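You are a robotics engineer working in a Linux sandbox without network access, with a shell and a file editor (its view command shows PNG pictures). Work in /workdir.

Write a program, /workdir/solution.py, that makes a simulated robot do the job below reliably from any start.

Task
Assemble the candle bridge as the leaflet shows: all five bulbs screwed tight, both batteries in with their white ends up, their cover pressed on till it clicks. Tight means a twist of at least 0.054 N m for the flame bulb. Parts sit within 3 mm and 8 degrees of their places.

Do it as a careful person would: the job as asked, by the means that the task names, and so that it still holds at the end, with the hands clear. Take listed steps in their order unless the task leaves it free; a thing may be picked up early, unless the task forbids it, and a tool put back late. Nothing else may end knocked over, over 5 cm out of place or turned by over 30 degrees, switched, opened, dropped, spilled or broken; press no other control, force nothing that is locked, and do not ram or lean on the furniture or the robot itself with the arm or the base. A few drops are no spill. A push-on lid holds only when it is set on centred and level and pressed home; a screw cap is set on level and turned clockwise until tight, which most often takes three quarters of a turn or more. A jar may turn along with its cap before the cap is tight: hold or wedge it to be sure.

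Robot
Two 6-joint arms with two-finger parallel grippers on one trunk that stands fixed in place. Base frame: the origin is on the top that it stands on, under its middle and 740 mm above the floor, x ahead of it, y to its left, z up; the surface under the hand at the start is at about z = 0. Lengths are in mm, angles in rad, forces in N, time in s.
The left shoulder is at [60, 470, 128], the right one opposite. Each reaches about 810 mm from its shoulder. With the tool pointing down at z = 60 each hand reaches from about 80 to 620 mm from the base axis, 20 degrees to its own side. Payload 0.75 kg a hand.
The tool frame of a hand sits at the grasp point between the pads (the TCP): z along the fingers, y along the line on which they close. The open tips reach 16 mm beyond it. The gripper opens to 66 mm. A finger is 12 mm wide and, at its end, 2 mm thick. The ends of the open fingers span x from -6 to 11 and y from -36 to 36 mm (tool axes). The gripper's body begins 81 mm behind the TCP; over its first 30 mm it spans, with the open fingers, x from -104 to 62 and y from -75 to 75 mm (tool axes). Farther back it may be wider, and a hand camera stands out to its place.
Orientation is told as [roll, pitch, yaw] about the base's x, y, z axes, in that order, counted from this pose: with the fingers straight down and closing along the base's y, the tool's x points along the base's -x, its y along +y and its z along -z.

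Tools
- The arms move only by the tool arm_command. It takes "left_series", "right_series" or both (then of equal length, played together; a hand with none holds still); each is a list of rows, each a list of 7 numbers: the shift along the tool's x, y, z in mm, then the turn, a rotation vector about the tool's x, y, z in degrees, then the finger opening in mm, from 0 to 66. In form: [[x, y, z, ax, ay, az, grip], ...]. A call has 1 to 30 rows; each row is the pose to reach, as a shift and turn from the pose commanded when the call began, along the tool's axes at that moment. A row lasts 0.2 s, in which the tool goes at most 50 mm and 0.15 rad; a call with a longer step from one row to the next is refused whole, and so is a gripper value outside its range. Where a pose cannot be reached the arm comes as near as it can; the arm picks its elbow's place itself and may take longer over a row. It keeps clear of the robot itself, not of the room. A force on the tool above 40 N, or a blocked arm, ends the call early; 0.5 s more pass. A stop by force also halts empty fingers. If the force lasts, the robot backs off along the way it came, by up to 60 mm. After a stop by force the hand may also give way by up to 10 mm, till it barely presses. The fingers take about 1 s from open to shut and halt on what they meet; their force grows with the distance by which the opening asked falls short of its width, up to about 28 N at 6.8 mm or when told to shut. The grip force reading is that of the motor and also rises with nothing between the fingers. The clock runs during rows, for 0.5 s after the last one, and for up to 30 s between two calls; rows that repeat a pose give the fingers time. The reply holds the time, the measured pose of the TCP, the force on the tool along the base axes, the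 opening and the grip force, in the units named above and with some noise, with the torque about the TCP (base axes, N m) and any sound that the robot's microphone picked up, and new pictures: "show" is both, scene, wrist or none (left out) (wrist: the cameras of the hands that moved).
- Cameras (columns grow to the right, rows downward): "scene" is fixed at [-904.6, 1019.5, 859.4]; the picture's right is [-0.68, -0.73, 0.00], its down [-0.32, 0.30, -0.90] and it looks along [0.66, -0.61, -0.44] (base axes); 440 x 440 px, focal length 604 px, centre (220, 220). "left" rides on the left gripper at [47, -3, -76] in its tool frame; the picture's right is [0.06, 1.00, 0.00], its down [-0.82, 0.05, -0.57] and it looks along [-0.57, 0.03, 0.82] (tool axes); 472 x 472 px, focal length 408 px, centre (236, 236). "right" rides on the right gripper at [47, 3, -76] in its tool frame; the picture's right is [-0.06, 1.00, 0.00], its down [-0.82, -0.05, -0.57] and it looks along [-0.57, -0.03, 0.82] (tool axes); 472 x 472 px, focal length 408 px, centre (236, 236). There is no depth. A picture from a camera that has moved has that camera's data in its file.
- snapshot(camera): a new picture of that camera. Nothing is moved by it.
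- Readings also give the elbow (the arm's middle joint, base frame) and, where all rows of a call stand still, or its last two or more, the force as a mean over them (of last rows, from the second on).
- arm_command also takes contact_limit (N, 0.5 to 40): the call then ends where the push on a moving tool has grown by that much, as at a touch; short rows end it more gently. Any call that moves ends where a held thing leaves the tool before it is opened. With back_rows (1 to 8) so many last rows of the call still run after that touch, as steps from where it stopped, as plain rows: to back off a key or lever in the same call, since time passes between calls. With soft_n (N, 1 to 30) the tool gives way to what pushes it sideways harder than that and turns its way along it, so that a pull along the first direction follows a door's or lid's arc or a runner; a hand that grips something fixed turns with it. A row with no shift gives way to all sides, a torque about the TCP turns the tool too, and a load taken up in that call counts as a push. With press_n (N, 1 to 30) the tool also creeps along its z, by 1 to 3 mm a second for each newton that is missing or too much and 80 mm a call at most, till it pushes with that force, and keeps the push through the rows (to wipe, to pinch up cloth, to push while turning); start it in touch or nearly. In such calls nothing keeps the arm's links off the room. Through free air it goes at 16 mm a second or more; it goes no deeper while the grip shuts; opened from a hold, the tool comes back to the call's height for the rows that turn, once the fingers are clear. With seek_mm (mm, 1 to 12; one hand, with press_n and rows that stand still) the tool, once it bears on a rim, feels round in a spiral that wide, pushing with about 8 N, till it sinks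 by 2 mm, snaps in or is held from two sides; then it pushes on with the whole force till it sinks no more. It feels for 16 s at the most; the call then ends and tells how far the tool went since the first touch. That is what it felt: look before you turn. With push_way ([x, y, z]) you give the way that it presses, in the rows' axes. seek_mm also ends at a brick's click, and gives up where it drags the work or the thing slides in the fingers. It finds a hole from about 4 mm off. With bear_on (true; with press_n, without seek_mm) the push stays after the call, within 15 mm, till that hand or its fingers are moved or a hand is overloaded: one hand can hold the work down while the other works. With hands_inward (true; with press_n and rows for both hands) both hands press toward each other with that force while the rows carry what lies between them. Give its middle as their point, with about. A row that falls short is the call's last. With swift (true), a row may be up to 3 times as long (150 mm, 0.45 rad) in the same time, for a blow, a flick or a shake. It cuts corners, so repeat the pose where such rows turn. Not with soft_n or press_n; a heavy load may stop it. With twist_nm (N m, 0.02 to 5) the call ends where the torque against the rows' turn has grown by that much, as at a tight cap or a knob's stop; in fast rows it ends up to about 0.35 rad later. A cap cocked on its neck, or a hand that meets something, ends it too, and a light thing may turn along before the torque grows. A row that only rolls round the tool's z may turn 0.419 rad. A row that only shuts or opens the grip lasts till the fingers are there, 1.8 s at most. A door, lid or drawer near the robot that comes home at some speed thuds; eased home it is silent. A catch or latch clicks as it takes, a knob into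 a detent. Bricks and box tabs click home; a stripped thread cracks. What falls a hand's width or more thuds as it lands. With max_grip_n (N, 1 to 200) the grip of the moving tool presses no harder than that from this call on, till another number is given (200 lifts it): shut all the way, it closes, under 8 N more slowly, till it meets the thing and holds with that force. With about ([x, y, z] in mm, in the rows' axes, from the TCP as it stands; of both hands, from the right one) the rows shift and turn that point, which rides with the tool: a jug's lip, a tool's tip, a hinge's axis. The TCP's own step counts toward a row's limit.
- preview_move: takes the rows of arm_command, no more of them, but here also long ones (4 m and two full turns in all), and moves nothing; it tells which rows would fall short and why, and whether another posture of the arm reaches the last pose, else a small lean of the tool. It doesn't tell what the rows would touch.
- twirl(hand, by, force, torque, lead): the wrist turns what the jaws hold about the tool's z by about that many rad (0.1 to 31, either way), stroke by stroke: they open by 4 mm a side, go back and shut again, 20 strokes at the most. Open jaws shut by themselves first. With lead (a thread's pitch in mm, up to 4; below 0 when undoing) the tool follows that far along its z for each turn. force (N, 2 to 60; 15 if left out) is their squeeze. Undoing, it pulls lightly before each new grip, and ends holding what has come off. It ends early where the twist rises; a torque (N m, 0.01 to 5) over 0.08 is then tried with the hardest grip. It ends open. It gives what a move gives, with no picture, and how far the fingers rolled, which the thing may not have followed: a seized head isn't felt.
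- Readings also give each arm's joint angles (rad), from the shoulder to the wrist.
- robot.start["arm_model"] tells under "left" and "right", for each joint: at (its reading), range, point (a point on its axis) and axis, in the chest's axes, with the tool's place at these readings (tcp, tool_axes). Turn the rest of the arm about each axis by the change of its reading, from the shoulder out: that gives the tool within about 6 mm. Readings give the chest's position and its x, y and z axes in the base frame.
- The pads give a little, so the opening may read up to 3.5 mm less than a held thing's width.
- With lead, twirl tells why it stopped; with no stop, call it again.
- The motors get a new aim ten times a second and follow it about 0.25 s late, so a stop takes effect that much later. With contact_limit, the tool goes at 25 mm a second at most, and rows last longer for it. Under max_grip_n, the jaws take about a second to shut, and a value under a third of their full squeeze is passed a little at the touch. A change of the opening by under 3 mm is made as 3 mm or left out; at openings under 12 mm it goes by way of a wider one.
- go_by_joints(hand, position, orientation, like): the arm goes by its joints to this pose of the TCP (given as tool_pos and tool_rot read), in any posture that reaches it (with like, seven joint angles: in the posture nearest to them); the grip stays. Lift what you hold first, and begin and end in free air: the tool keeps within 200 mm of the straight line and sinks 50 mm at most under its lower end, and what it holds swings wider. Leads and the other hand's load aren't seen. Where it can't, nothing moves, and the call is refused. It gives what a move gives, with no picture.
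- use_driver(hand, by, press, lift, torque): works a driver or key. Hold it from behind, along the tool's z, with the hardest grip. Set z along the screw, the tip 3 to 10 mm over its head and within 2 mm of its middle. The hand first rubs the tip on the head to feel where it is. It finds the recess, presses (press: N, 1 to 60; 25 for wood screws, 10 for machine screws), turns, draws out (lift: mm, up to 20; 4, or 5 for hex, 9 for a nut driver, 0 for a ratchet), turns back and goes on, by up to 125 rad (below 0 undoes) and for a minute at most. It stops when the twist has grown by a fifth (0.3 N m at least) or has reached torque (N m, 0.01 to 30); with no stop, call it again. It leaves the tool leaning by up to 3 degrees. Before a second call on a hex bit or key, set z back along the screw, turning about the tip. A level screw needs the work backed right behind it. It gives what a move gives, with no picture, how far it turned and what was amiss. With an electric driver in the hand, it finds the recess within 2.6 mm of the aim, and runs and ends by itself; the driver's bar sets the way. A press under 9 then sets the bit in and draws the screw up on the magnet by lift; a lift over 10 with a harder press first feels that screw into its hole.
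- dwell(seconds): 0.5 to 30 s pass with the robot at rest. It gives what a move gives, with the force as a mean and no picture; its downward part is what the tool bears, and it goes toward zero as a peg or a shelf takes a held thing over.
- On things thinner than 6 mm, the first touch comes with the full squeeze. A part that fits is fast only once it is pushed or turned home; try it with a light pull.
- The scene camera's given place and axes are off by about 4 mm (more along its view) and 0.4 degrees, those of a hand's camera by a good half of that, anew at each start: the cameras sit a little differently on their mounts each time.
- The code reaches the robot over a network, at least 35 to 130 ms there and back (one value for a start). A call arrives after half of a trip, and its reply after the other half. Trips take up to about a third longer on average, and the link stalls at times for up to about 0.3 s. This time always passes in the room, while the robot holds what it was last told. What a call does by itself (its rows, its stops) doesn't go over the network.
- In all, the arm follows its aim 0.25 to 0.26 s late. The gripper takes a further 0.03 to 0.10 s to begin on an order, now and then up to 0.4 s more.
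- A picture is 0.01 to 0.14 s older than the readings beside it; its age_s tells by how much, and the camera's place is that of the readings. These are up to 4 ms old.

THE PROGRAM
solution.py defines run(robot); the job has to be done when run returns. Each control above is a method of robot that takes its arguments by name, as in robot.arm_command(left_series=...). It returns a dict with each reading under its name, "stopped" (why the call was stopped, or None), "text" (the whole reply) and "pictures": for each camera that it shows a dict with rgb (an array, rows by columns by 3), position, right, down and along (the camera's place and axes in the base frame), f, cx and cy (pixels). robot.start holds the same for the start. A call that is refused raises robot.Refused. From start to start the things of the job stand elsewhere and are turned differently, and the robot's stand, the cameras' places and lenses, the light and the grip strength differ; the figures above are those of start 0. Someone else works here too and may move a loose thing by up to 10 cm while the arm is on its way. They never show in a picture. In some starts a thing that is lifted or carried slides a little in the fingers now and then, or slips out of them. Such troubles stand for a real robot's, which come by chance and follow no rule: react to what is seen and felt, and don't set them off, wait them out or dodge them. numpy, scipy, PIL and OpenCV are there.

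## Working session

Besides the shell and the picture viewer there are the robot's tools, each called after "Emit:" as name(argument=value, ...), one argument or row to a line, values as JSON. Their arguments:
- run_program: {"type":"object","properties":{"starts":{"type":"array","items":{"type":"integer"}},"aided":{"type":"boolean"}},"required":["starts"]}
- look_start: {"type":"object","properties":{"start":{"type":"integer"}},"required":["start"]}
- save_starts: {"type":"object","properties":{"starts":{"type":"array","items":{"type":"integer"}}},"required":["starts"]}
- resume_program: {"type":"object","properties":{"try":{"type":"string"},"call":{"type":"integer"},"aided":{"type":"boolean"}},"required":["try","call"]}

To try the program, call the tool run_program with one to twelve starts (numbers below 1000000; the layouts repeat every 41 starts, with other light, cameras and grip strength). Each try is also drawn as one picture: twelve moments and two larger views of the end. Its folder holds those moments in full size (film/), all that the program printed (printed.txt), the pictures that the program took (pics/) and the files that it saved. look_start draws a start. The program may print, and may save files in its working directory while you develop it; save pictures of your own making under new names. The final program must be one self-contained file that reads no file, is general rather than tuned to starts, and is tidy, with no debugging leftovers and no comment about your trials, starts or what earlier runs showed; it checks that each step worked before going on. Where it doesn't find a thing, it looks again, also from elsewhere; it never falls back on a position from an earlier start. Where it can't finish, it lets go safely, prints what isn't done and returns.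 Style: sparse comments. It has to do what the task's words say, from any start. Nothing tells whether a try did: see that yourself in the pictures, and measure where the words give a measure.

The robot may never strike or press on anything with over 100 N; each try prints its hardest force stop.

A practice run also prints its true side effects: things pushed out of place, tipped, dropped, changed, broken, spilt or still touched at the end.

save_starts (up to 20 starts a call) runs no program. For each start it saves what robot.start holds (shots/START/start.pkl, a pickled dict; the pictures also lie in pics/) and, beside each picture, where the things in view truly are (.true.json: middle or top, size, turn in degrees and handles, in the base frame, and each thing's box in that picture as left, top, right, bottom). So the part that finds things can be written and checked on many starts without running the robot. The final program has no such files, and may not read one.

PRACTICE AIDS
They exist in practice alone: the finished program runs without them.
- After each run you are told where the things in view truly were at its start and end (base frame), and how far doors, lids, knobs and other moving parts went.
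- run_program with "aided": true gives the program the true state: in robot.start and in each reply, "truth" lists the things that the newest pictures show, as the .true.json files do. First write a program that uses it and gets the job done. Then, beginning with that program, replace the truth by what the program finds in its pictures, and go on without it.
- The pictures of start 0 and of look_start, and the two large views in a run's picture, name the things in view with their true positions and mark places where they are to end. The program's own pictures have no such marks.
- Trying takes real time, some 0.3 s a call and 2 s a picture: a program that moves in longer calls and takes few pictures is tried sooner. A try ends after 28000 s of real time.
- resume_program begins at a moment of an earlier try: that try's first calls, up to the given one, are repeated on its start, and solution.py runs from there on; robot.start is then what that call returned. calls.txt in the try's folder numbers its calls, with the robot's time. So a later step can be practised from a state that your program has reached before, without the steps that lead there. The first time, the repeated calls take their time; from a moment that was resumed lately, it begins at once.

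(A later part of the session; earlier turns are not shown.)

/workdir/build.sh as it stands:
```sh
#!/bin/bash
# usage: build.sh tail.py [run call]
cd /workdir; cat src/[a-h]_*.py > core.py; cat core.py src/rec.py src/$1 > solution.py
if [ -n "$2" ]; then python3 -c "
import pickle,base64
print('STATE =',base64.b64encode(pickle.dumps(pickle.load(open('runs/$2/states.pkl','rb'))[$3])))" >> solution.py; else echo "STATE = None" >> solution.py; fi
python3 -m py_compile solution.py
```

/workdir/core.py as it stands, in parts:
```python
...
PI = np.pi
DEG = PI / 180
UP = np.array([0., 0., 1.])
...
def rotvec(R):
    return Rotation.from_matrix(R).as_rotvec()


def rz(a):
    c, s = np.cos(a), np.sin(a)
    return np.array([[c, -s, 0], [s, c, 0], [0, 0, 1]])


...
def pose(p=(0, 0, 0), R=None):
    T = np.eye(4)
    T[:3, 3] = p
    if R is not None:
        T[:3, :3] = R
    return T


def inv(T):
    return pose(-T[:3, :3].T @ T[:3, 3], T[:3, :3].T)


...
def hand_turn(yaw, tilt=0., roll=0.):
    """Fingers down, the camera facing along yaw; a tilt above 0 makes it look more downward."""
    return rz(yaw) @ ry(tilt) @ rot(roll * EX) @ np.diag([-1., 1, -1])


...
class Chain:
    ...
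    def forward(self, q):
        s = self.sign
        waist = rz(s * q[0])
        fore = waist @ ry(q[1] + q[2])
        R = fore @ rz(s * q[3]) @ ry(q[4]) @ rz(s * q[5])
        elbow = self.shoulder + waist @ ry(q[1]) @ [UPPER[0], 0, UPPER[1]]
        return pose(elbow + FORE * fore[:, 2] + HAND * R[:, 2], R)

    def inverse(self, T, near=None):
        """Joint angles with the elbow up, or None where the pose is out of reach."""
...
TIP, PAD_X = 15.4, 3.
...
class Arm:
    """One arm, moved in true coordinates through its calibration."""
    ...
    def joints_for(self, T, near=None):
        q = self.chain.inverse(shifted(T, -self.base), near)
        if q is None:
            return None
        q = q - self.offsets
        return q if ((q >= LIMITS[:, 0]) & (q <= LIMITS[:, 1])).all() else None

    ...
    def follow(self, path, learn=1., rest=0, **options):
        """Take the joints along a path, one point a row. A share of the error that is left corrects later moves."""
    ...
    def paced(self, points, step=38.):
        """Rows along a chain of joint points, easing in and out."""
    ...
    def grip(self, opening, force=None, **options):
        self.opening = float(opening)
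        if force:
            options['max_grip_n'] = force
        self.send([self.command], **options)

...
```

View /workdir/v.png

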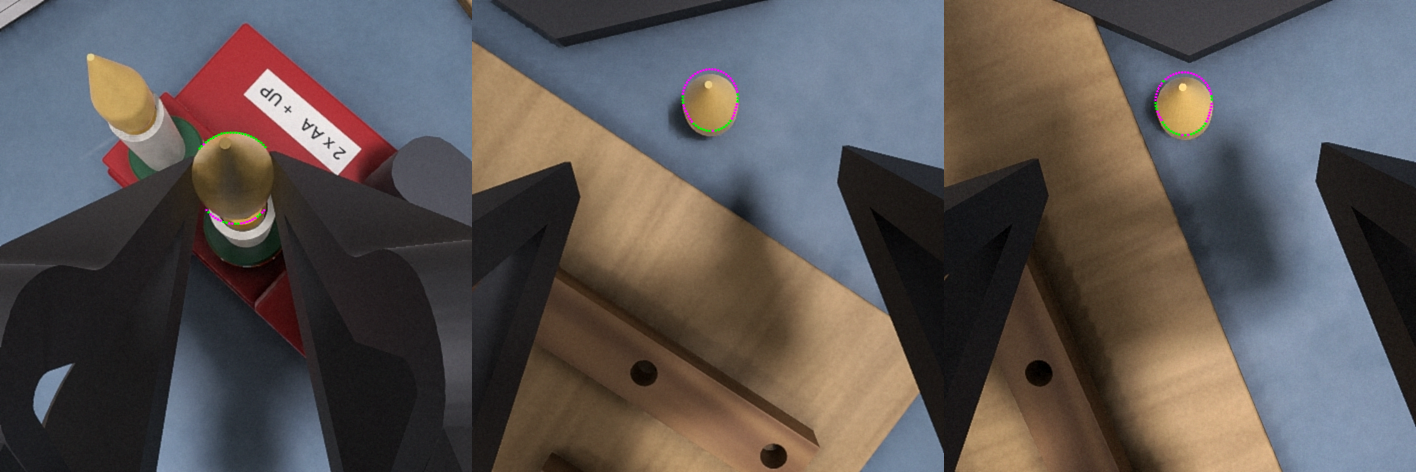

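```bash
cd /workdir && cat > stat5.py <<'EOF'
import glob,re,collections,sys
S=collections.defaultdict(list)
for a in sys.argv[1:]:
  for d in sorted(glob.glob(a)):
    cur=None
    for line in open(d+'/dbg.txt'):
        m=re.match(r'\s+pick (\w+) (\w+) .* up (\S+) lean (\S+)',line)
        if m: cur=[m[1],int(m[4]),0,False]; S[m[1],int(m[4])].append(cur)
        elif cur and 'STALLED' in line: cur[2]+=1
        elif cur and 'down 10' in line: cur[3]=True
for k in sorted(S):
    v=[c[2] for c in S[k] if c[3]]
    if v: print(k,len(v),'stalled',sum(x>0 for x in v),[x for x in v if x])
EOF
python3 stat5.py 'runs/02[89]_*' 'runs/03[02]_*'; cat src/c_vision.py
```

```text
('battery', -52) 1 stalled 1 [2]
('battery', 0) 41 stalled 0 []
('battery', 10) 3 stalled 0 []
('battery', 45) 2 stalled 0 []
('battery', 52) 1 stalled 0 []
('bulb', -45) 3 stalled 0 []
('bulb', 0) 88 stalled 0 []
('bulb', 30) 3 stalled 0 []
('bulb', 38) 12 stalled 4 [3, 3, 10, 1]
('bulb', 45) 3 stalled 0 []
('collar', -30) 1 stalled 0 []
('collar', -20) 7 stalled 0 []
('collar', -10) 23 stalled 3 [1, 1, 1]
('collar', 0) 3 stalled 0 []
('collar', 10) 36 stalled 3 [1, 1, 1]
('collar', 20) 40 stalled 2 [1, 1]
('collar', 30) 2 stalled 0 []
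('collar', 38) 5 stalled 1 [1]
('cover', 0) 19 stalled 1 [1]
('cover', 10) 6 stalled 0 []
('sleeve', -20) 49 stalled 0 []
('sleeve', -10) 24 stalled 0 []
('sleeve', 10) 3 stalled 0 []
('sleeve', 20) 12 stalled 0 []
('sleeve', 30) 1 stalled 0 []
('sleeve', 38) 11 stalled 0 []
('sleeve', 45) 1 stalled 0 []
('sleeve', 52) 9 stalled 0 []
# ------------------------------------------------------------------ vision

#PALETTE
PALETTE = [
    ('table', 1.50, (-.14, .14, 5.02), (.035, .029, .333), (-.010, -.012, .032)),
    ('wood', .32, (.21, -.32, 4.65), (.037, .042, .270), (-.026, .021, -.011)),
    ('wood', 1.18, (.19, -.29, 5.27), (.034, .037, .205), (-.013, -.034, .027)),
    ('rack', .47, (.33, -.38, 4.46), (.056, .057, .330), (-.066, -.077, .055)),
    ('rack', .53, (.27, -.30, 5.08), (.046, .055, .225), (-.039, -.084, .005)),
    ('red', .29, (.90, .12, 4.52), (.149, .071, .231), (.006, .041, -.061)),
    ('red', .39, (1.15, .07, 5.22), (.129, .035, .213), (.010, .017, .032)),
    ('red', .33, (.91, .08, 5.09), (.403, .038, .253), (.024, -.237, .038)),
    ('white', .46, (.01, -.00, 5.44), (.027, .027, .207), (-.006, -.016, -.004)),
    ('white', .42, (.08, -.10, 5.04), (.046, .044, .238), (-.046, -.047, .041)),
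    ('white', .13, (.02, -.02, 4.97), (.040, .038, .260), (-.025, .049, .003)),
    ('green', .39, (-.39, -.27, 4.24), (.117, .081, .245), (.003, .015, -.004)),
    ('green', .61, (-.49, -.27, 4.76), (.144, .040, .225), (.073, .103, .058)),
    ('orange', .50, (.21, -.75, 4.82), (.177, .077, .304), (-.222, .307, .023)),
    ('blue', .45, (-.20, .40, 4.51), (.130, .055, .318), (-.083, -.090, .039)),
    ('blue', .34, (-.56, .58, 4.85), (.149, .035, .347), (-.040, -.106, -.110)),
    ('blue', .21, (.09, .10, 4.46), (.073, .078, .351), (-.115, .046, -.040)),
    ('yellow', .88, (.20, -.52, 5.21), (.051, .044, .234), (-.033, -.101, .009)),
    ('yellow', .12, (.15, -.39, 4.98), (.063, .072, .305), (-.059, -.122, .014)),
    ('brass', 1.00, (.34, -.81, 4.83), (.134, .129, .234), (-.022, -.020, .022)),
    ('dark', .54, (.00, .06, 4.36), (.043, .037, .327), (-.033, -.140, .090)),
    ('dark', .46, (.26, .09, 3.87), (.270, .039, .274), (-.007, -.062, .017)),
    ('post', 1.00, (.12, -.09, 3.94), (.157, .042, .238), (.001, .022, .037)),
    ('metal', .50, (.07, -.08, 4.72), (.086, .050, .348), (-.104, -.097, -.003)),
    ('finger', 1.00, (.04, .02, 3.63), (.062, .050, .304), (-.033, .033, .008)),
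]
#END
COLOURS = sorted({row[0] for row in PALETTE})


class Picture:
    """A picture from a hand's camera, with the likelihood of each colour at each pixel."""

    def __init__(self, arm, data):
        self.arm, self.q, self.width = arm, arm.q.copy(), arm.width
        self.rgb = np.asarray(data['rgb'], np.float32)
        self.size, self.f = len(self.rgb), float(data['f'])
        self.centre = np.array([data['cx'], data['cy']], float) - .5
        logs = np.log(cv2.GaussianBlur(self.rgb, (0, 0), .9) + 6)
        self.tone = np.dstack([logs[..., 0] - logs[..., 1], logs[..., 2] - logs[..., 1], logs.max(2)])
        tone = self.tone.reshape(-1, 3)
        odds = {name: 0 for name in COLOURS}
        for name, weight, mean, spread, skew in PALETTE:
            L = np.diag(spread) + np.array([[0, 0, 0], [skew[0], 0, 0], [skew[1], skew[2], 0]])
            d = (tone - np.float32(mean)) @ np.linalg.inv(L).T.astype(np.float32)
            odds[name] += (1 + np.einsum('ij,ij->i', d, d) / 8) ** -5.5 * np.float32(weight / np.prod(spread))
        best = np.max(list(odds.values()), axis=0)
        self.odds = {name: np.uint8(255 * v / best + .5).reshape(self.size, -1) for name, v in odds.items()}
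        self.odds['face'] = self.odds['green']
        hand = fingers_body(self.width) + [(P, 'finger') for P in pair(KNUCKLE, self.width)]
        self.hidden = self.mask(moved(inv(arm.mount), hand), 4 if arm.calibrated else 12)

    @property
    def camera(self):
        return self.arm.tool_at(self.q) @ self.arm.mount

    def like(self, name):
        return self.odds[name] / np.float32(255)

    def project(self, X):
        return X[..., :2] / X[..., 2:] * self.f + self.centre

    def sees(self, P):
        """The pixels of these points, and which of them are in view."""
        X = apply(inv(self.camera), P)
        uv = self.project(np.concatenate([X[..., :2], np.maximum(X[..., 2:], 1)], -1))
        return uv, ((uv > 0) & (uv < self.size - 1)).all(-1) & ~pick(self.hidden, uv)

    def ground(self, uv, z):
        """Where the rays through these pixels meet the level z."""
        camera = self.camera
        uv = (np.asarray(uv, float) - self.centre) / self.f
        rays = np.concatenate([uv, np.ones_like(uv[..., :1])], -1) @ camera[:3, :3].T
        return camera[:3, 3] + rays * (z - camera[2, 3]) / np.minimum(rays[..., 2:], -.05)

    def paint(self, solids):
        """Label map and outlines of solids that are given in the camera's frame."""
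        labels = np.zeros((self.size, self.size), np.uint8)
        outlines = []
        for k, (X, _) in enumerate(solids, 1):
            front = X[:, 2] > 12
            if not front.all():
                A, B = X[front][:, None], X[~front][None]
                X = np.vstack([X[front], (A + (B - A) * (A[..., 2:] - 12) / (A - B)[..., 2:]).reshape(-1, 3)])
            uv = self.project(X)
            if len(uv) < 3 or (uv.max(0) < 0).any() or (uv.min(0) > self.size).any():
                continue
            hull = cv2.convexHull(uv.astype(np.float32), returnPoints=False).ravel()
            cv2.fillConvexPoly(labels, np.int32(np.round(uv[hull] * 16)), k, 8, 4)
            outlines.append((k, uv[hull], X[hull]))
        return labels, outlines

    def mask(self, solids, margin=0):
        return grown(self.paint(solids)[0] > 0, margin)

    def contour(self, solids, hidden, step):
        """Visible points of the solids' outlines: place in space, pixel, normal, own and neighbouring label."""
        labels, outlines = self.paint(solids)
        labels[hidden] = 255
        rows = [np.zeros((0, 9))]
        for k, uv, X in outlines:
            d, Y = np.roll(uv, -1, 0) - uv, np.roll(X, -1, 0)
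            length = norm(d) + 1e-9
            ends = np.r_[0, np.cumsum(length)]
            at = np.arange(step / 2, ends[-1], step)
            e = np.searchsorted(ends, at) - 1
            s = (at - ends[e]) / length[e]
            u = uv[e] + d[e] * s[:, None]
            seen = ((u > 5) & (u < self.size - 6)).all(1)
            e, s, u = e[seen], s[seen], u[seen]
            n = np.c_[d[e, 1], -d[e, 0]] / length[e, None]
            s = s / Y[e, 2] / (s / Y[e, 2] + (1 - s) / X[e, 2])
            inner, outer, beyond = (pick(labels, u + w * n) for w in (-1.5, 2, 4))
            seen = (inner == k) & (outer < k) & (beyond != 255)
            rows.append(np.c_[X[e] + (Y[e] - X[e]) * s[:, None], u, n, inner, outer][seen])
        rows = np.vstack(rows)
        names = np.array(['any'] + [colour for _, colour in solids])
        own, other = names[rows[:, 7].astype(int)], names[rows[:, 8].astype(int)]
        keep = own != other
        return rows[keep, :3], rows[keep, 3:5], rows[keep, 5:7], own[keep], other[keep]

    def edges(self, u, n, own, other, reach):
        """How far along each normal the fitting edge lies, and how clear it is."""
        ts = np.arange(-reach - 3, reach + 3.1, .5)
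        grid = np.float32(u[:, None] + n[:, None] * ts[:, None])
        side = np.float32(n[:, None, ::-1] * [1.2, -1.2])
        line = sum(sample(self.rgb, grid + w * side) for w in (-1, 0, 1)) / 3
        slope = norm(line[:, 2:] - line[:, :-2])
        shading, slope = np.minimum(slope[:, :-10], slope[:, 10:]), slope[:, 5:-5]
        contrast = norm(line[:, 9:-3] - line[:, 3:-9]) / (norm(line[:, 6:-6]) + 60)
        inside, outside = np.full((2,) + slope.shape, .7, np.float32)
        for name in set(own) & set(self.odds):
            like = sample(self.odds[name], grid[own == name]) / 255
            inside[own == name], outside[own == name] = like[:, 2:-10], 1 - .8 * like[:, 10:-2]
        for name in set(other) & set(self.odds):
            outside[other == name] = sample(self.odds[name], grid[other == name])[:, 10:-2] / 255
        ts = ts[6:-6]
        sharp = np.clip(1.5 - 2 * shading / (slope + 1e-3), 0, 1)
        clear = np.minimum(contrast / .15, 1) * sharp * (.25 + .75 * inside) * (.25 + .75 * outside)
        peak = np.zeros(slope.shape, bool)
        peak[:, 1:-1] = (slope[:, 1:-1] >= slope[:, 2:]) & (slope[:, 1:-1] > slope[:, :-2])
        k = np.clip((peak * clear * np.sqrt(slope) * np.exp(-.5 * (ts / reach) ** 2)).argmax(1), 1, len(ts) - 2)
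        i = np.arange(len(k))
        before, top, after = slope[i, k - 1], slope[i, k], slope[i, k + 1]
        shift = ts[k] + np.clip(.25 * (before - after) / np.minimum(before - 2 * top + after, -1e-3), -.5, .5)
        return shift, clear[i, k] * peak[i, k]


def grown(area, margin):
    return cv2.dilate(np.uint8(area), np.ones((2 * margin + 1,) * 2, np.uint8)) > 0


def pick(image, uv):
    ij = np.clip(np.round(uv).astype(int), 0, len(image) - 1)
    return image[ij[..., 1], ij[..., 0]]


def sample(image, grid):
    return cv2.remap(image, grid[..., 0], grid[..., 1], cv2.INTER_LINEAR, borderMode=cv2.BORDER_REPLICATE)


def seen_from(camera, body, T):
    """The solids of a body at pose T, in the camera's frame."""
    local = inv(camera) @ T
    return moved(local, body(inv(local)[:3, 3]))


class Fit:
    """The pose at which a body's outlines lie on the edges of some pictures.

    A view is (picture, camera pose, hidden pixels). Spread says how far the pose may be from the prior.
    """

    def __init__(self, body, T, views, spread, reaches=(12, 9, 6, 4, 2.5, 2.5), prior=None, step=3.):
        prior = T if prior is None else prior
        stiffness = np.diag(1 / np.square(spread))
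        for reach in reaches:
            marks = []
            for picture, camera, hidden in views:
                X, u, n, own, other = picture.contour(seen_from(camera, body, T), hidden, step)
                if len(u):
                    shift, clear = picture.edges(u, n, own, other, reach)
                    marks.append((picture, camera, apply(inv(T) @ camera, X), u + n * shift[:, None], n, clear))
            self.pose, self.count, self.score, self.information = T, 0, 0., np.zeros((6, 6))
            if not marks:
                return
            clear = np.concatenate([mark[-1] for mark in marks])
            for _ in range(4):
                r, J = (np.concatenate(v) for v in zip(*[self.errors(T, *mark[:-1]) for mark in marks]))
                weight = clear / (1 + (r / (reach / 4)) ** 2) / max(reach / 4, 1) ** 2
                information = J.T @ (J * weight[:, None])
                d = -np.linalg.solve(information + stiffness, J.T @ (weight * r) + stiffness @ difference(T, prior))
                T = pose(T[:3, 3] + d[:3], rot(d[3:]) @ T[:3, :3])
        self.pose, self.count, self.information = T, len(r), information
        self.score = np.mean(np.minimum(clear / .3, 1) * np.exp(-.5 * (r / .9) ** 2))

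    @staticmethod
    def errors(T, picture, camera, P, u, n):
        arms = P @ T[:3, :3].T
        X = apply(inv(camera), arms + T[:3, 3])
        g = np.c_[n, -(n * X[:, :2]).sum(1) / X[:, 2]] * picture.f / X[:, 2:] @ camera[:3, :3].T
        return ((picture.project(X) - u) * n).sum(1), np.c_[g, np.cross(arms, g)]


def best_fit(body, T, views, spread, starts, reaches=(9, 6, 4, 3, 3), enough=.8):
    """The best of the fits that begin at these poses; of equally good ones, the nearest to T."""
    best, merit = None, -np.inf
    for start in starts:
        fit = Fit(body, start, views, spread, reaches, T)
        value = fit.score - min(.06 * norm(difference(fit.pose, T) / spread), .15)
        if value > merit:
            best, merit = fit, value
        if merit > enough:
            break
    return best


def view_of(picture):
    return picture, picture.camera, picture.hidden


def match_bridge(picture, body, T, turns):
    """Coarse poses of the bridge, best first: for each turn its red outline is slid onto the red pixels."""
    camera, free = picture.camera, ~picture.hidden
    red = (picture.like('red') > .5) & free
    count, blobs, stats, _ = cv2.connectedComponentsWithStats(cv2.morphologyEx(np.uint8(red), cv2.MORPH_CLOSE, np.ones((5, 5))))
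    if count < 2 or stats[1:, 4].max() < 4000:
        return []
    red &= np.isin(blobs, 1 + np.flatnonzero(stats[1:, 4] > stats[1:, 4].max() / 4))
    middle = lambda area: picture.ground(np.argwhere(area[::3, ::3])[:, ::-1] * 3, 25).mean(0)
    goal, found = middle(red), []
    for turn in turns:
        guess = pose(goal * [1, 1, 0], rz(turn)) if T is None else pose(T[:3, 3], rz(turn) @ T[:3, :3])
        for _ in range(4):
            solids = seen_from(camera, body, guess)
            labels = picture.paint(solids)[0]
            names = np.array(['any'] + [colour for _, colour in solids])
            area = (names == 'red')[labels] & free
            if area.sum() < 500:
                break
            guess = shifted(guess, 1.2 * (goal - middle(area)))
        else:
            marks = sum(picture.like(name)[(names == name)[labels] & free].sum() for name in ('white', 'dark', 'brass'))
            found.append((((area & red).sum() + marks) / (area | red).sum(), guess))
    return [guess for _, guess in sorted(found, key=lambda item: -item[0])]


def find_on_ground(pictures, colours, xs, ys, centres):
    """The pose of the rectangle xs by ys that best covers these colours on the table, among the allowed centres."""
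    cell = 5.
    grid = np.dstack(np.meshgrid(np.arange(-100, 850, cell), np.arange(-700, 700, cell), [4.], indexing='ij'))
    total, count = np.zeros((2,) + grid.shape[:2], np.float32)
    for picture in pictures:
        uv, seen = picture.sees(grid)
        total += seen * (pick(np.max([picture.like(name) for name in colours], 0), uv) - .5)
        count += seen
    votes = total / (count + .3)
    x, y = np.meshgrid(*[np.arange(-260, 261, cell)] * 2, indexing='ij')
    best = (-np.inf, None)
    for yaw in np.arange(-30, 31, 1.5) * DEG:
        u, v = x * np.cos(yaw) + y * np.sin(yaw), y * np.cos(yaw) - x * np.sin(yaw)
        out = np.maximum(np.maximum(xs[0] - u, u - xs[1]), np.maximum(ys[0] - v, v - ys[1]))
        kernel = np.float32(out < 0) - np.float32((out >= 0) & (out < 25) & (u < xs[1]))
        score = np.where(centres(grid), cv2.filter2D(votes, -1, kernel, borderType=cv2.BORDER_CONSTANT), -np.inf)
        if score.max() > best[0]:
            best = (score.max(), pose(grid.reshape(-1, 3)[score.argmax()] * [1, 1, 0], rz(yaw)))
    return best[1]
```

```bash
cd /workdir && cat > src/x_probe.py <<'EOF'
def probe(robot):
    rng = np.random.default_rng(1)
    out = []
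    side = 'left'
    arm = Arm(robot, side)
    arm.follow(arm.paced([arm.joints_for(pose((230, 330, 200), hand_turn(-.7)))]), 0)
    for opening in (46., 4.):
        arm.grip(opening)
        start = arm.chain.forward(arm.command)
        n = 0
        while n < 330:
            way = arm.chain.sign * rng.uniform(-.3, 2.2)
            tilt, flip = rng.uniform(.2, 1.3), rng.random() < .3
            R = hand_turn(way + rng.normal(0, .25) + PI * flip, tilt * (-1 if flip else 1), rng.normal(0, .08))
            z = rng.uniform(3, 14)
            poses = [pose(arm.chain.shoulder * [1, 1, 0] + rz(way)[:, 0] * r + UP * z - TIP * R[:, 2], R) for r in np.r_[220, 180, 150, np.arange(130, 60, -2.7)]]
            qs = [arm.chain.inverse(T) for T in poses]
            if any(q is None for q in qs) or abs(qs[0][5] - arm.q[5]) > 3.05 or abs(qs[0][5]) > 3: continue
            mid = arm.chain.forward((arm.q + qs[0]) / 2)
            rows = [inv(start) @ T for T in [mid] + poses]
            rows = [[float(v) for v in np.r_[T[:3, 3], rotvec(T[:3, :3]) / DEG, opening].round(3)] for T in rows]
            try:
                text = robot.preview_move(**{side + '_series': rows})['text']
            except robot.Refused as e:
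                text = 'REFUSED ' + str(e)
            out.append((opening, np.array(qs), text))
            n += 1
    _pickle.dump(out, open('probe.pkl', 'wb'))
def run(robot): probe(robot)
EOF
./build.sh x_probe.py && echo ok
```

```text
ok
```

Emit:
run_program(
  starts=[23],
  aided=true,
)

```text
start 23: the program ran to its end; ended at 53 s after 663 calls; force stops 0; side effects: none; picture: runs/033_start23/film.png
truly, at the start (base frame, mm): candle bridge middle [194.0, -63.0, 64.0], turned 58.0 degrees; candle collar middle [187.0, 203.0, 15.0], turned -80.0 degrees; candle sleeve middle [379.0, 127.0, 32.0], turned -87.0 degrees; candle sleeve middle [329.0, 171.0, 32.0], turned 19.0 degrees; candle collar middle [16.0, 343.0, 7.0], turned -83.0 degrees; candle collar middle [392.0, 270.0, 15.0], turned -154.0 degrees; candle sleeve middle [247.0, 304.0, 32.0], turned 103.0 degrees; candle collar middle [374.0, 348.0, 15.0], turned -24.0 degrees; candle sleeve middle [401.0, 198.0, 32.0], turned 28.0 degrees; battery middle [390.0, -425.0, 33.0], turned 78.0 degrees; flame bulb middle [101.0, -274.0, 9.0], turned -78.0 degrees; flame bulb middle [186.0, -452.0, 34.0], turned -156.0 degrees; flame bulb middle [296.0, -368.0, 34.0], turned -5.0 degrees; flame bulb middle [337.0, -389.0, 34.0], turned 176.0 degrees; battery cover middle [274.0, -470.0, 22.0], turned 123.0 degrees; bridge leaflet middle [530.0, -55.0, 133.0], turned -90.0 degrees
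truly, at the end (base frame, mm): candle bridge middle [194.0, -63.0, 64.0], turned 58.0 degrees; candle collar middle [187.0, 203.0, 15.0], turned -80.0 degrees; candle sleeve middle [379.0, 127.0, 32.0], turned -87.0 degrees; candle sleeve middle [329.0, 171.0, 32.0], turned 19.0 degrees; candle collar middle [16.0, 343.0, 7.0], turned -83.0 degrees; candle collar middle [392.0, 270.0, 15.0], turned -154.0 degrees; candle sleeve middle [247.0, 304.0, 32.0], turned 103.0 degrees; candle collar middle [374.0, 348.0, 15.0], turned -24.0 degrees; candle sleeve middle [401.0, 198.0, 32.0], turned 28.0 degrees; battery middle [390.0, -425.0, 33.0], turned 78.0 degrees; flame bulb middle [101.0, -274.0, 9.0], turned -78.0 degrees; flame bulb middle [186.0, -452.0, 34.0], turned -156.0 degrees; flame bulb middle [296.0, -368.0, 34.0], turned -5.0 degrees; flame bulb middle [337.0, -389.0, 34.0], turned 176.0 degrees; battery cover middle [274.0, -470.0, 22.0], turned 123.0 degrees; parts board middle [280.0, 250.0, 12.0], turned -90.0 degrees
```

```bash
cd /workdir && ls && wc -l src/*.py && cat build.sh && cat src/a_base.py src/b_shapes.py
```

```text
__pycache__
ba0.py
ba1.pkl
ba1.py
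build.sh
cal0.pkl
cal0.py
cal1.py
cal1_base.pkl
cal1_both.pkl
cal1_flex.pkl
cal1_plain.pkl
cal2.py
cal2_base.pkl
cal2_both.pkl
cal2_flex.pkl
cal2_plain.pkl
core.py
dev.py
ds.pkl
ds.py
err0.py
err1.py
fitself.py
fitself2.py
fitself3.py
fitself4.py
fitself5.py
fitself6.py
fitself7.py
fr.py
hull.py
kin.py
lag.pkl
lag.py
lag1.py
lag2.py
lag3.py
lag4.py
lag5.py
ld.py
lds.py
mc.py
mc_b.txt
mc_s.txt
modelfit.py
montage.py
o0.txt
o1.txt
p1.py
p2.py
p3.py
p40.py
p41.py
p42.py
p43.py
pal.pkl
pal0.py
pal1.py
pics
pm.pkl
rep.py
replay.py
runs
self.pkl
shots
solution.py
solution_030.py
src
src_bak_027
src_bak_030
st.py
start0
stat1.py
stat2.py
stat3.py
stat4.py
stat5.py
stats.py
sub.py
t.py
t30.py
t31.py
t32.py
t33.py
t34.py
t35.py
t36.py
t37.py
tfind.py
tl.py
tplan.py
tr.py
tsurv.py
tw.py
v
v.png
vis0.py
w0.txt
w1.txt
worst.py
worst2.py
   159 src/a_base.py
   148 src/b_shapes.py
   273 src/c_vision.py
   220 src/d_arm.py
   179 src/e_world.py
   110 src/e_xfind.py
   278 src/e_zplan.py
    98 src/f_survey.py
   363 src/g_handle.py
   199 src/h_build.py
    46 src/rec.py
     2 src/x_all.py
    18 src/x_close.py
    40 src/x_collect.py
     6 src/x_cover.py
    32 src/x_one.py
    29 src/x_probe.py
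    23 src/x_screw.py
    10 src/x_step.py
  2233 total
#!/bin/bash
# usage: build.sh tail.py [run call]
cd /workdir; cat src/[a-h]_*.py > core.py; cat core.py src/rec.py src/$1 > solution.py
if [ -n "$2" ]; then python3 -c "
import pickle,base64
print('STATE =',base64.b64encode(pickle.dumps(pickle.load(open('runs/$2/states.pkl','rb'))[$3])))" >> solution.py; else echo "STATE = None" >> solution.py; fi
python3 -m py_compile solution.py
"""Assemble the candle bridge: batteries, cover, collars, sleeves, bulbs.

Lengths are in mm and angles in rad. A pose is a 4x4 matrix.
"""
import collections
import contextlib
import functools
import itertools

import cv2
import numpy as np
from scipy.optimize import least_squares, lsq_linear
from scipy.spatial import ConvexHull, cKDTree
from scipy.spatial.transform import Rotation

PI = np.pi
DEG = PI / 180
UP = np.array([0., 0., 1.])
EX = np.array([1., 0., 0.])


class Trouble(Exception):
    """A step did not go as planned."""


# ---------------------------------------------------------------- geometry

def rot(v):
    return cv2.Rodrigues(np.asarray(v, float))[0]


def rotvec(R):
    return Rotation.from_matrix(R).as_rotvec()


def rz(a):
    c, s = np.cos(a), np.sin(a)
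    return np.array([[c, -s, 0], [s, c, 0], [0, 0, 1]])


def ry(a):
    c, s = np.cos(a), np.sin(a)
    return np.array([[c, 0, s], [0, 1, 0], [-s, 0, c]])


def pose(p=(0, 0, 0), R=None):
    T = np.eye(4)
    T[:3, 3] = p
    if R is not None:
        T[:3, :3] = R
    return T


def inv(T):
    return pose(-T[:3, :3].T @ T[:3, 3], T[:3, :3].T)


def apply(T, P):
    return np.asarray(P, float) @ T[:3, :3].T + T[:3, 3]


def shifted(T, d):
    return pose(T[:3, 3] + d, T[:3, :3])


def raised(T, dz):
    return shifted(T, dz * UP)


def norm(v):
    return np.sqrt(np.einsum('...i,...i', v, v))


def unit(v):
    return np.asarray(v) / max(norm(v), 1e-9)


def wrap(a):
    return (a + PI) % (2 * PI) - PI


def heading(v):
    return np.arctan2(v[1], v[0])


def angle(a, b):
    return np.arccos(np.clip(np.dot(a, b), -1, 1))


def swing(a, b):
    """The smallest rotation that takes direction a to b."""
    axis = np.cross(a, b)
    return rot((unit(axis) if norm(axis) > 1e-6 else EX) * angle(a, b))


def hand_turn(yaw, tilt=0., roll=0.):
    """Fingers down, the camera facing along yaw; a tilt above 0 makes it look more downward."""
    return rz(yaw) @ ry(tilt) @ rot(roll * EX) @ np.diag([-1., 1, -1])


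# -------------------------------------------------------------- kinematics

UPPER, FORE, HAND = np.array([59.55, 300.]), 300., 199.75
LIMITS = np.array([[-3.0, 3.0], [-1.2, 1.15], [.42, 2.75], [-2.0, 2.0], [.22, 2.15], [-2.98, 2.98]])


class Chain:
    """Nominal kinematics of one arm."""

    def __init__(self, side):
        self.sign = -1. if side == 'left' else 1.
        self.shoulder = np.array([60., -470 * self.sign, 128.])

    def forward(self, q):
        s = self.sign
        waist = rz(s * q[0])
        fore = waist @ ry(q[1] + q[2])
        R = fore @ rz(s * q[3]) @ ry(q[4]) @ rz(s * q[5])
        elbow = self.shoulder + waist @ ry(q[1]) @ [UPPER[0], 0, UPPER[1]]
        return pose(elbow + FORE * fore[:, 2] + HAND * R[:, 2], R)

    def inverse(self, T, near=None):
        """Joint angles with the elbow up, or None where the pose is out of reach."""
        s = self.sign
        w = T[:3, 3] - HAND * T[:3, 2] - self.shoulder
        d, upper = norm(w), norm(UPPER)
        c = (d * d - upper ** 2 - FORE ** 2) / (2 * upper * FORE)
        if abs(c) > 1:
            return None
        bend, lean = np.arccos(c), np.arctan2(*UPPER)
        q2 = np.arctan2(norm(w[:2]), w[2]) - np.arctan2(FORE * np.sin(bend), upper + FORE * c) - lean
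        W = (rz(heading(w)) @ ry(q2 + bend + lean)).T @ T[:3, :3]
        q = np.array([s * heading(w), q2, bend + lean, s * np.arctan2(W[1, 2], W[0, 2]),
                      np.arccos(np.clip(W[2, 2], -1, 1)), s * np.arctan2(W[2, 1], -W[2, 0])])
        if near is not None:
            q[5] = near[5] + wrap(q[5] - near[5])
        return q

    def jacobian(self, q):
        T = self.forward(q)
        return np.array([difference(self.forward(q + d), T) for d in np.eye(6) * 1e-4]).T * 1e4


def difference(A, B):
    """Shift and rotation vector from pose B to pose A."""
    return np.r_[A[:3, 3] - B[:3, 3], rotvec(A[:3, :3] @ B[:3, :3].T)]


STIFFNESS = np.array([70., 440., 380., 130., 60., 17.]) * 1000


def lead(q, way):
    """How far the command must be ahead of the joints to move them this way against sag and friction."""
    load = (UPPER @ [np.cos(q[1]), np.sin(q[1])] + FORE * np.sin(q[1] + q[2])) / 400
    sag = np.array([0, .15 - 1.25 * load, -.4, 0, 0, 0])
    friction = np.array([.14, .35 + .63 * load, .42, .13, .15, .14])
    return (sag + way * friction) * DEG


# ------------------------------------------------------------------ shapes
# A body is a list of convex solids (points, colour), in the order in which they are painted.

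def ring(r, z, x=0., y=0., n=32):
    a = np.arange(n) * 2 * PI / n
    return np.c_[x + r * np.cos(a), y + r * np.sin(a), np.full(n, z)]


def lathe(profile, x=0., y=0.):
    return np.vstack([ring(r, z, x, y) for r, z in profile])


def box(xs, ys, zs):
    return np.array(list(itertools.product(xs, ys, zs)), float)


def block(xs, ys, zs, r=2.5):
    """A box with rounded edges."""
    corners = box(xs, ys, zs)
    out = np.sign(corners - corners.mean(0))
    ways = [unit(w) for w in itertools.product((0, 1), repeat=3) if any(w)]
    return np.vstack([corners + out * r * (w - 1) for w in ways])


def stadium(half, r, zs, y=0.):
    return np.vstack([ring(r, z, s * (half - r), y) for z in zs for s in (-1, 1)])


def moved(T, body):
    return [(apply(T, P), colour) for P, colour in body]


class Part:
    """A kind of loose part. Its frame is at its middle, with z up along its axis as it is fitted."""

    def __init__(self, name, mark, solids, mouths=(), faces=()):
        self.name, self.mark, self.solids, self.mouths, self.faces = name, mark, solids, mouths, faces
        self.points = np.vstack([P for P, _ in solids])
        self.reach, self.radius = self.points.max(0)[:2]
        self.half = -self.points[:, 2].min()
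        self.round = self.reach < self.radius + 1
        self.reversible = len(mouths) == 2

    def body(self, eye):
        body = sorted(self.solids, key=lambda s: -max(s[0][:, 2].min() - eye[2], eye[2] - s[0][:, 2].max()))
        ends = [(P, 'face') for P in self.faces if norm(eye) < 125] + [(P, 'hole') for P in self.mouths]
        return body + [(P, colour) for P, colour in ends if eye[2] / P[0, 2] > 1]


BATTERY = Part('battery', 'blue', [(lathe([(6.95, -25), (6.95, 10.7)]), 'blue'), (lathe([(7, 10.7), (7, 23.7)]), 'white')])
COVER = Part('cover', 'dark', [(stadium(27.7, 15.05, (-14.2, 14.2)), 'dark')], [stadium(24.9, 12.2, [-14.2])])
COLLAR = Part('collar', 'green', [(lathe([(17.95, -6.5), (19.5, -4.2), (19.5, -1.6)]), 'green'),
                                  (lathe([(19.5, -1.6), (19.5, 1.6)]), 'orange'),
                                  (lathe([(19.5, 1.6), (19.5, 4.2), (17.95, 6.5)]), 'green')],
              [ring(8.35, z) for z in (-6.5, 6.5)], [ring(17.95, z) for z in (-6.5, 6.5)])
SLEEVE = Part('sleeve', 'white', [(lathe([(11.05, -24), (11.05, 24)]), 'white')], [ring(8.27, z) for z in (-24, 24)])
BULB = Part('bulb', 'yellow', [(lathe([(3.5, -25.3), (4.5, -23.8), (4.5, -16.5)]), 'metal'),
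                               (lathe([(6.8, -16.5), (9.15, -10.2), (9.4, 2.5), (1, 25.4)]), 'yellow')])
PARTS = BATTERY, COVER, COLLAR, SLEEVE, BULB

POST_X, POST_Y, HOLDER_Y, WELL_X, PLATE_TOP = 56. * np.arange(-2, 3), 30., -36., 13.5, 16.
STEP_TOP = 66. - 18 * abs(np.arange(-2, 3))
POST_TOP = STEP_TOP + 62
PLATE = [(block((-140, 140), (-60, 60), (2, 16)), 'red'), (box((40, 110), (-46, -26), [16.1]), 'white')]
HOLDER = [(stadium(27, 14.5, (16, 42), HOLDER_Y), 'dark'), (stadium(24.35, 11.65, (42, 50), HOLDER_Y), 'dark')]
WELLS = [(ring(7.5, 50, s * WELL_X, HOLDER_Y), 'hole') for s in (-1, 1)]
STEPS = [(block((x - 27.8, x + 27.8), (4, 56), (16, z)), 'red') for x, z in zip(POST_X, STEP_TOP)]


def post(k, low):
    x, top = POST_X[k], POST_TOP[k]
    stem = [(lathe([(7.7, low), (7.7, top - 11)], x, POST_Y), 'post')] * int(low < top - 11)
    return stem + [(lathe([(7.8, max(low, top - 11)), (7.8, max(low, top - 2.2)), (6.5, top)], x, POST_Y), 'brass'),
                   (ring(4.8, top, x, POST_Y), 'hole')]


class Slot:
    """A part's place on the bridge: its pose there, and how far above that it first meets the bridge."""

    def __init__(self, part, at, entry, column=None):
        self.part, self.pose, self.entry, self.column = part, pose(at), entry, column


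OUTSIDE_IN = 0, 4, 1, 3, 2
SLOTS = ([Slot(BATTERY, (s * WELL_X, HOLDER_Y, 43), 32) for s in (-1, 1)] + [Slot(COVER, (0, HOLDER_Y, 56.2), 27)]
         + [Slot(COLLAR, (POST_X[k], POST_Y, STEP_TOP[k] + 6.5), 62, k) for k in OUTSIDE_IN]
         + [Slot(SLEEVE, (POST_X[k], POST_Y, STEP_TOP[k] + 37), 49, k) for k in OUTSIDE_IN]
         + [Slot(BULB, (POST_X[k], POST_Y, POST_TOP[k] + 16.5), 8.8, k) for k in OUTSIDE_IN])


def bridge_body(eye, seated=()):
    """The bridge with the parts that sit on it, given as {slot: pose}."""
    def solids(slot, above):
        body = moved(seated[slot], slot.part.solids)
        return [(np.maximum(P, [-999, -999, above]), colour) for P, colour in body if P[:, 2].max() > above]

    columns = []
    for k in np.argsort(-abs(POST_X - eye[0])):
        low, here = STEP_TOP[k], [slot for slot in SLOTS if slot.column == k and slot in seated]
        columns.append(STEPS[k])
        for slot in here:
            if slot.part is not BULB:
                columns += solids(slot, 0)
                low = min(seated[slot][2, 3] + slot.part.half, POST_TOP[k] - .5)
        columns += post(k, low) + [s for slot in here if slot.part is BULB for s in solids(slot, POST_TOP[k])]
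    holder = HOLDER + WELLS
    for slot in sorted((slot for slot in seated if slot.column is None), key=lambda s: (s.part is COVER, -abs(s.pose[0, 3] - eye[0]))):
        holder = holder + solids(slot, 50 * (slot.part is BATTERY))
    return PLATE + (columns + holder if eye[1] < 0 else holder + columns)


BOARD_X, BOARD_Y, BOARD_TOP = 149.5, 129.7, 8.
SLAB = (box((-BOARD_X, BOARD_X), (-BOARD_Y, BOARD_Y), (0, BOARD_TOP)), 'wood')
PEGS = [(lathe([(6.6, 8), (6.6, 22)], x, y), 'rack') for x, y in ((70, 75), (70, 20), (70, -35), (70, -90), (-10, 65))]
RACKS = [(box(*sides), 'rack') for sides in (((51, 79), (26, 104), (8, 24)), ((-23, 3), (17, 103), (8, 20)),
                                             ((-93, -67), (-43, 103), (8, 20)))]
LEAFLET = [(np.vstack([box((0, 193), (-210.5, 210.5), [0]), box((168, 193), (-210.5, 210.5), [265])]), 'white')]
TRUNK = [(lathe([(52, 0), (52, 60), (40, 330)]), 'dark')] + [
    (lathe([(r, 0), (r, z)], 60, y), 'dark') for y in (-470, 470) for r, z in ((102, 14), (68, 190))] + [
    (box((-135, 0), (y - 62, y + 62), (0, 62)), 'dark') for y in (-470, 470)]
KEEP_OUT = [(lathe([(94, 0), (94, 45), (81, 92), (47, 126)], 60, y), 'dark') for y in (-470, 470)]

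TIP, PAD_X = 15.4, 3.
FINGER = np.vstack([box((-1.3, 8.7), (0, 1.65), [TIP]), box((-23.3, 20.7), (6.05, 29.5), [-46])])
KNUCKLE = box((-25, 24), (6.05, 42), (-46, -81))
PALM = [box((-104, 62), (-75, 75), (-81, -235)), box((30, 68), (-24, 24), (-64, -81))]


def pair(points, width):
    return [(points + [0, width / 2, 0]) * [1, s, 1] for s in (-1, 1)]


def fingers_body(width):
    return [(P, 'finger') for P in pair(FINGER, width)]


def surface(body, spacing):
    """Points spread over the outside of a body."""
    points = []
    for P, _ in body:
        for corners in P[ConvexHull(P, qhull_options='QJ').simplices]:
            n = int(norm(corners - np.roll(corners, 1, 0)).max() / spacing) + 1
            a, b = np.nonzero(np.tri(n + 1))
            points.append(np.c_[n - a, a - b, b] @ corners / n)
    points = np.vstack(points)
    return points[np.unique(np.round(points / spacing), axis=0, return_index=True)[1]]
```

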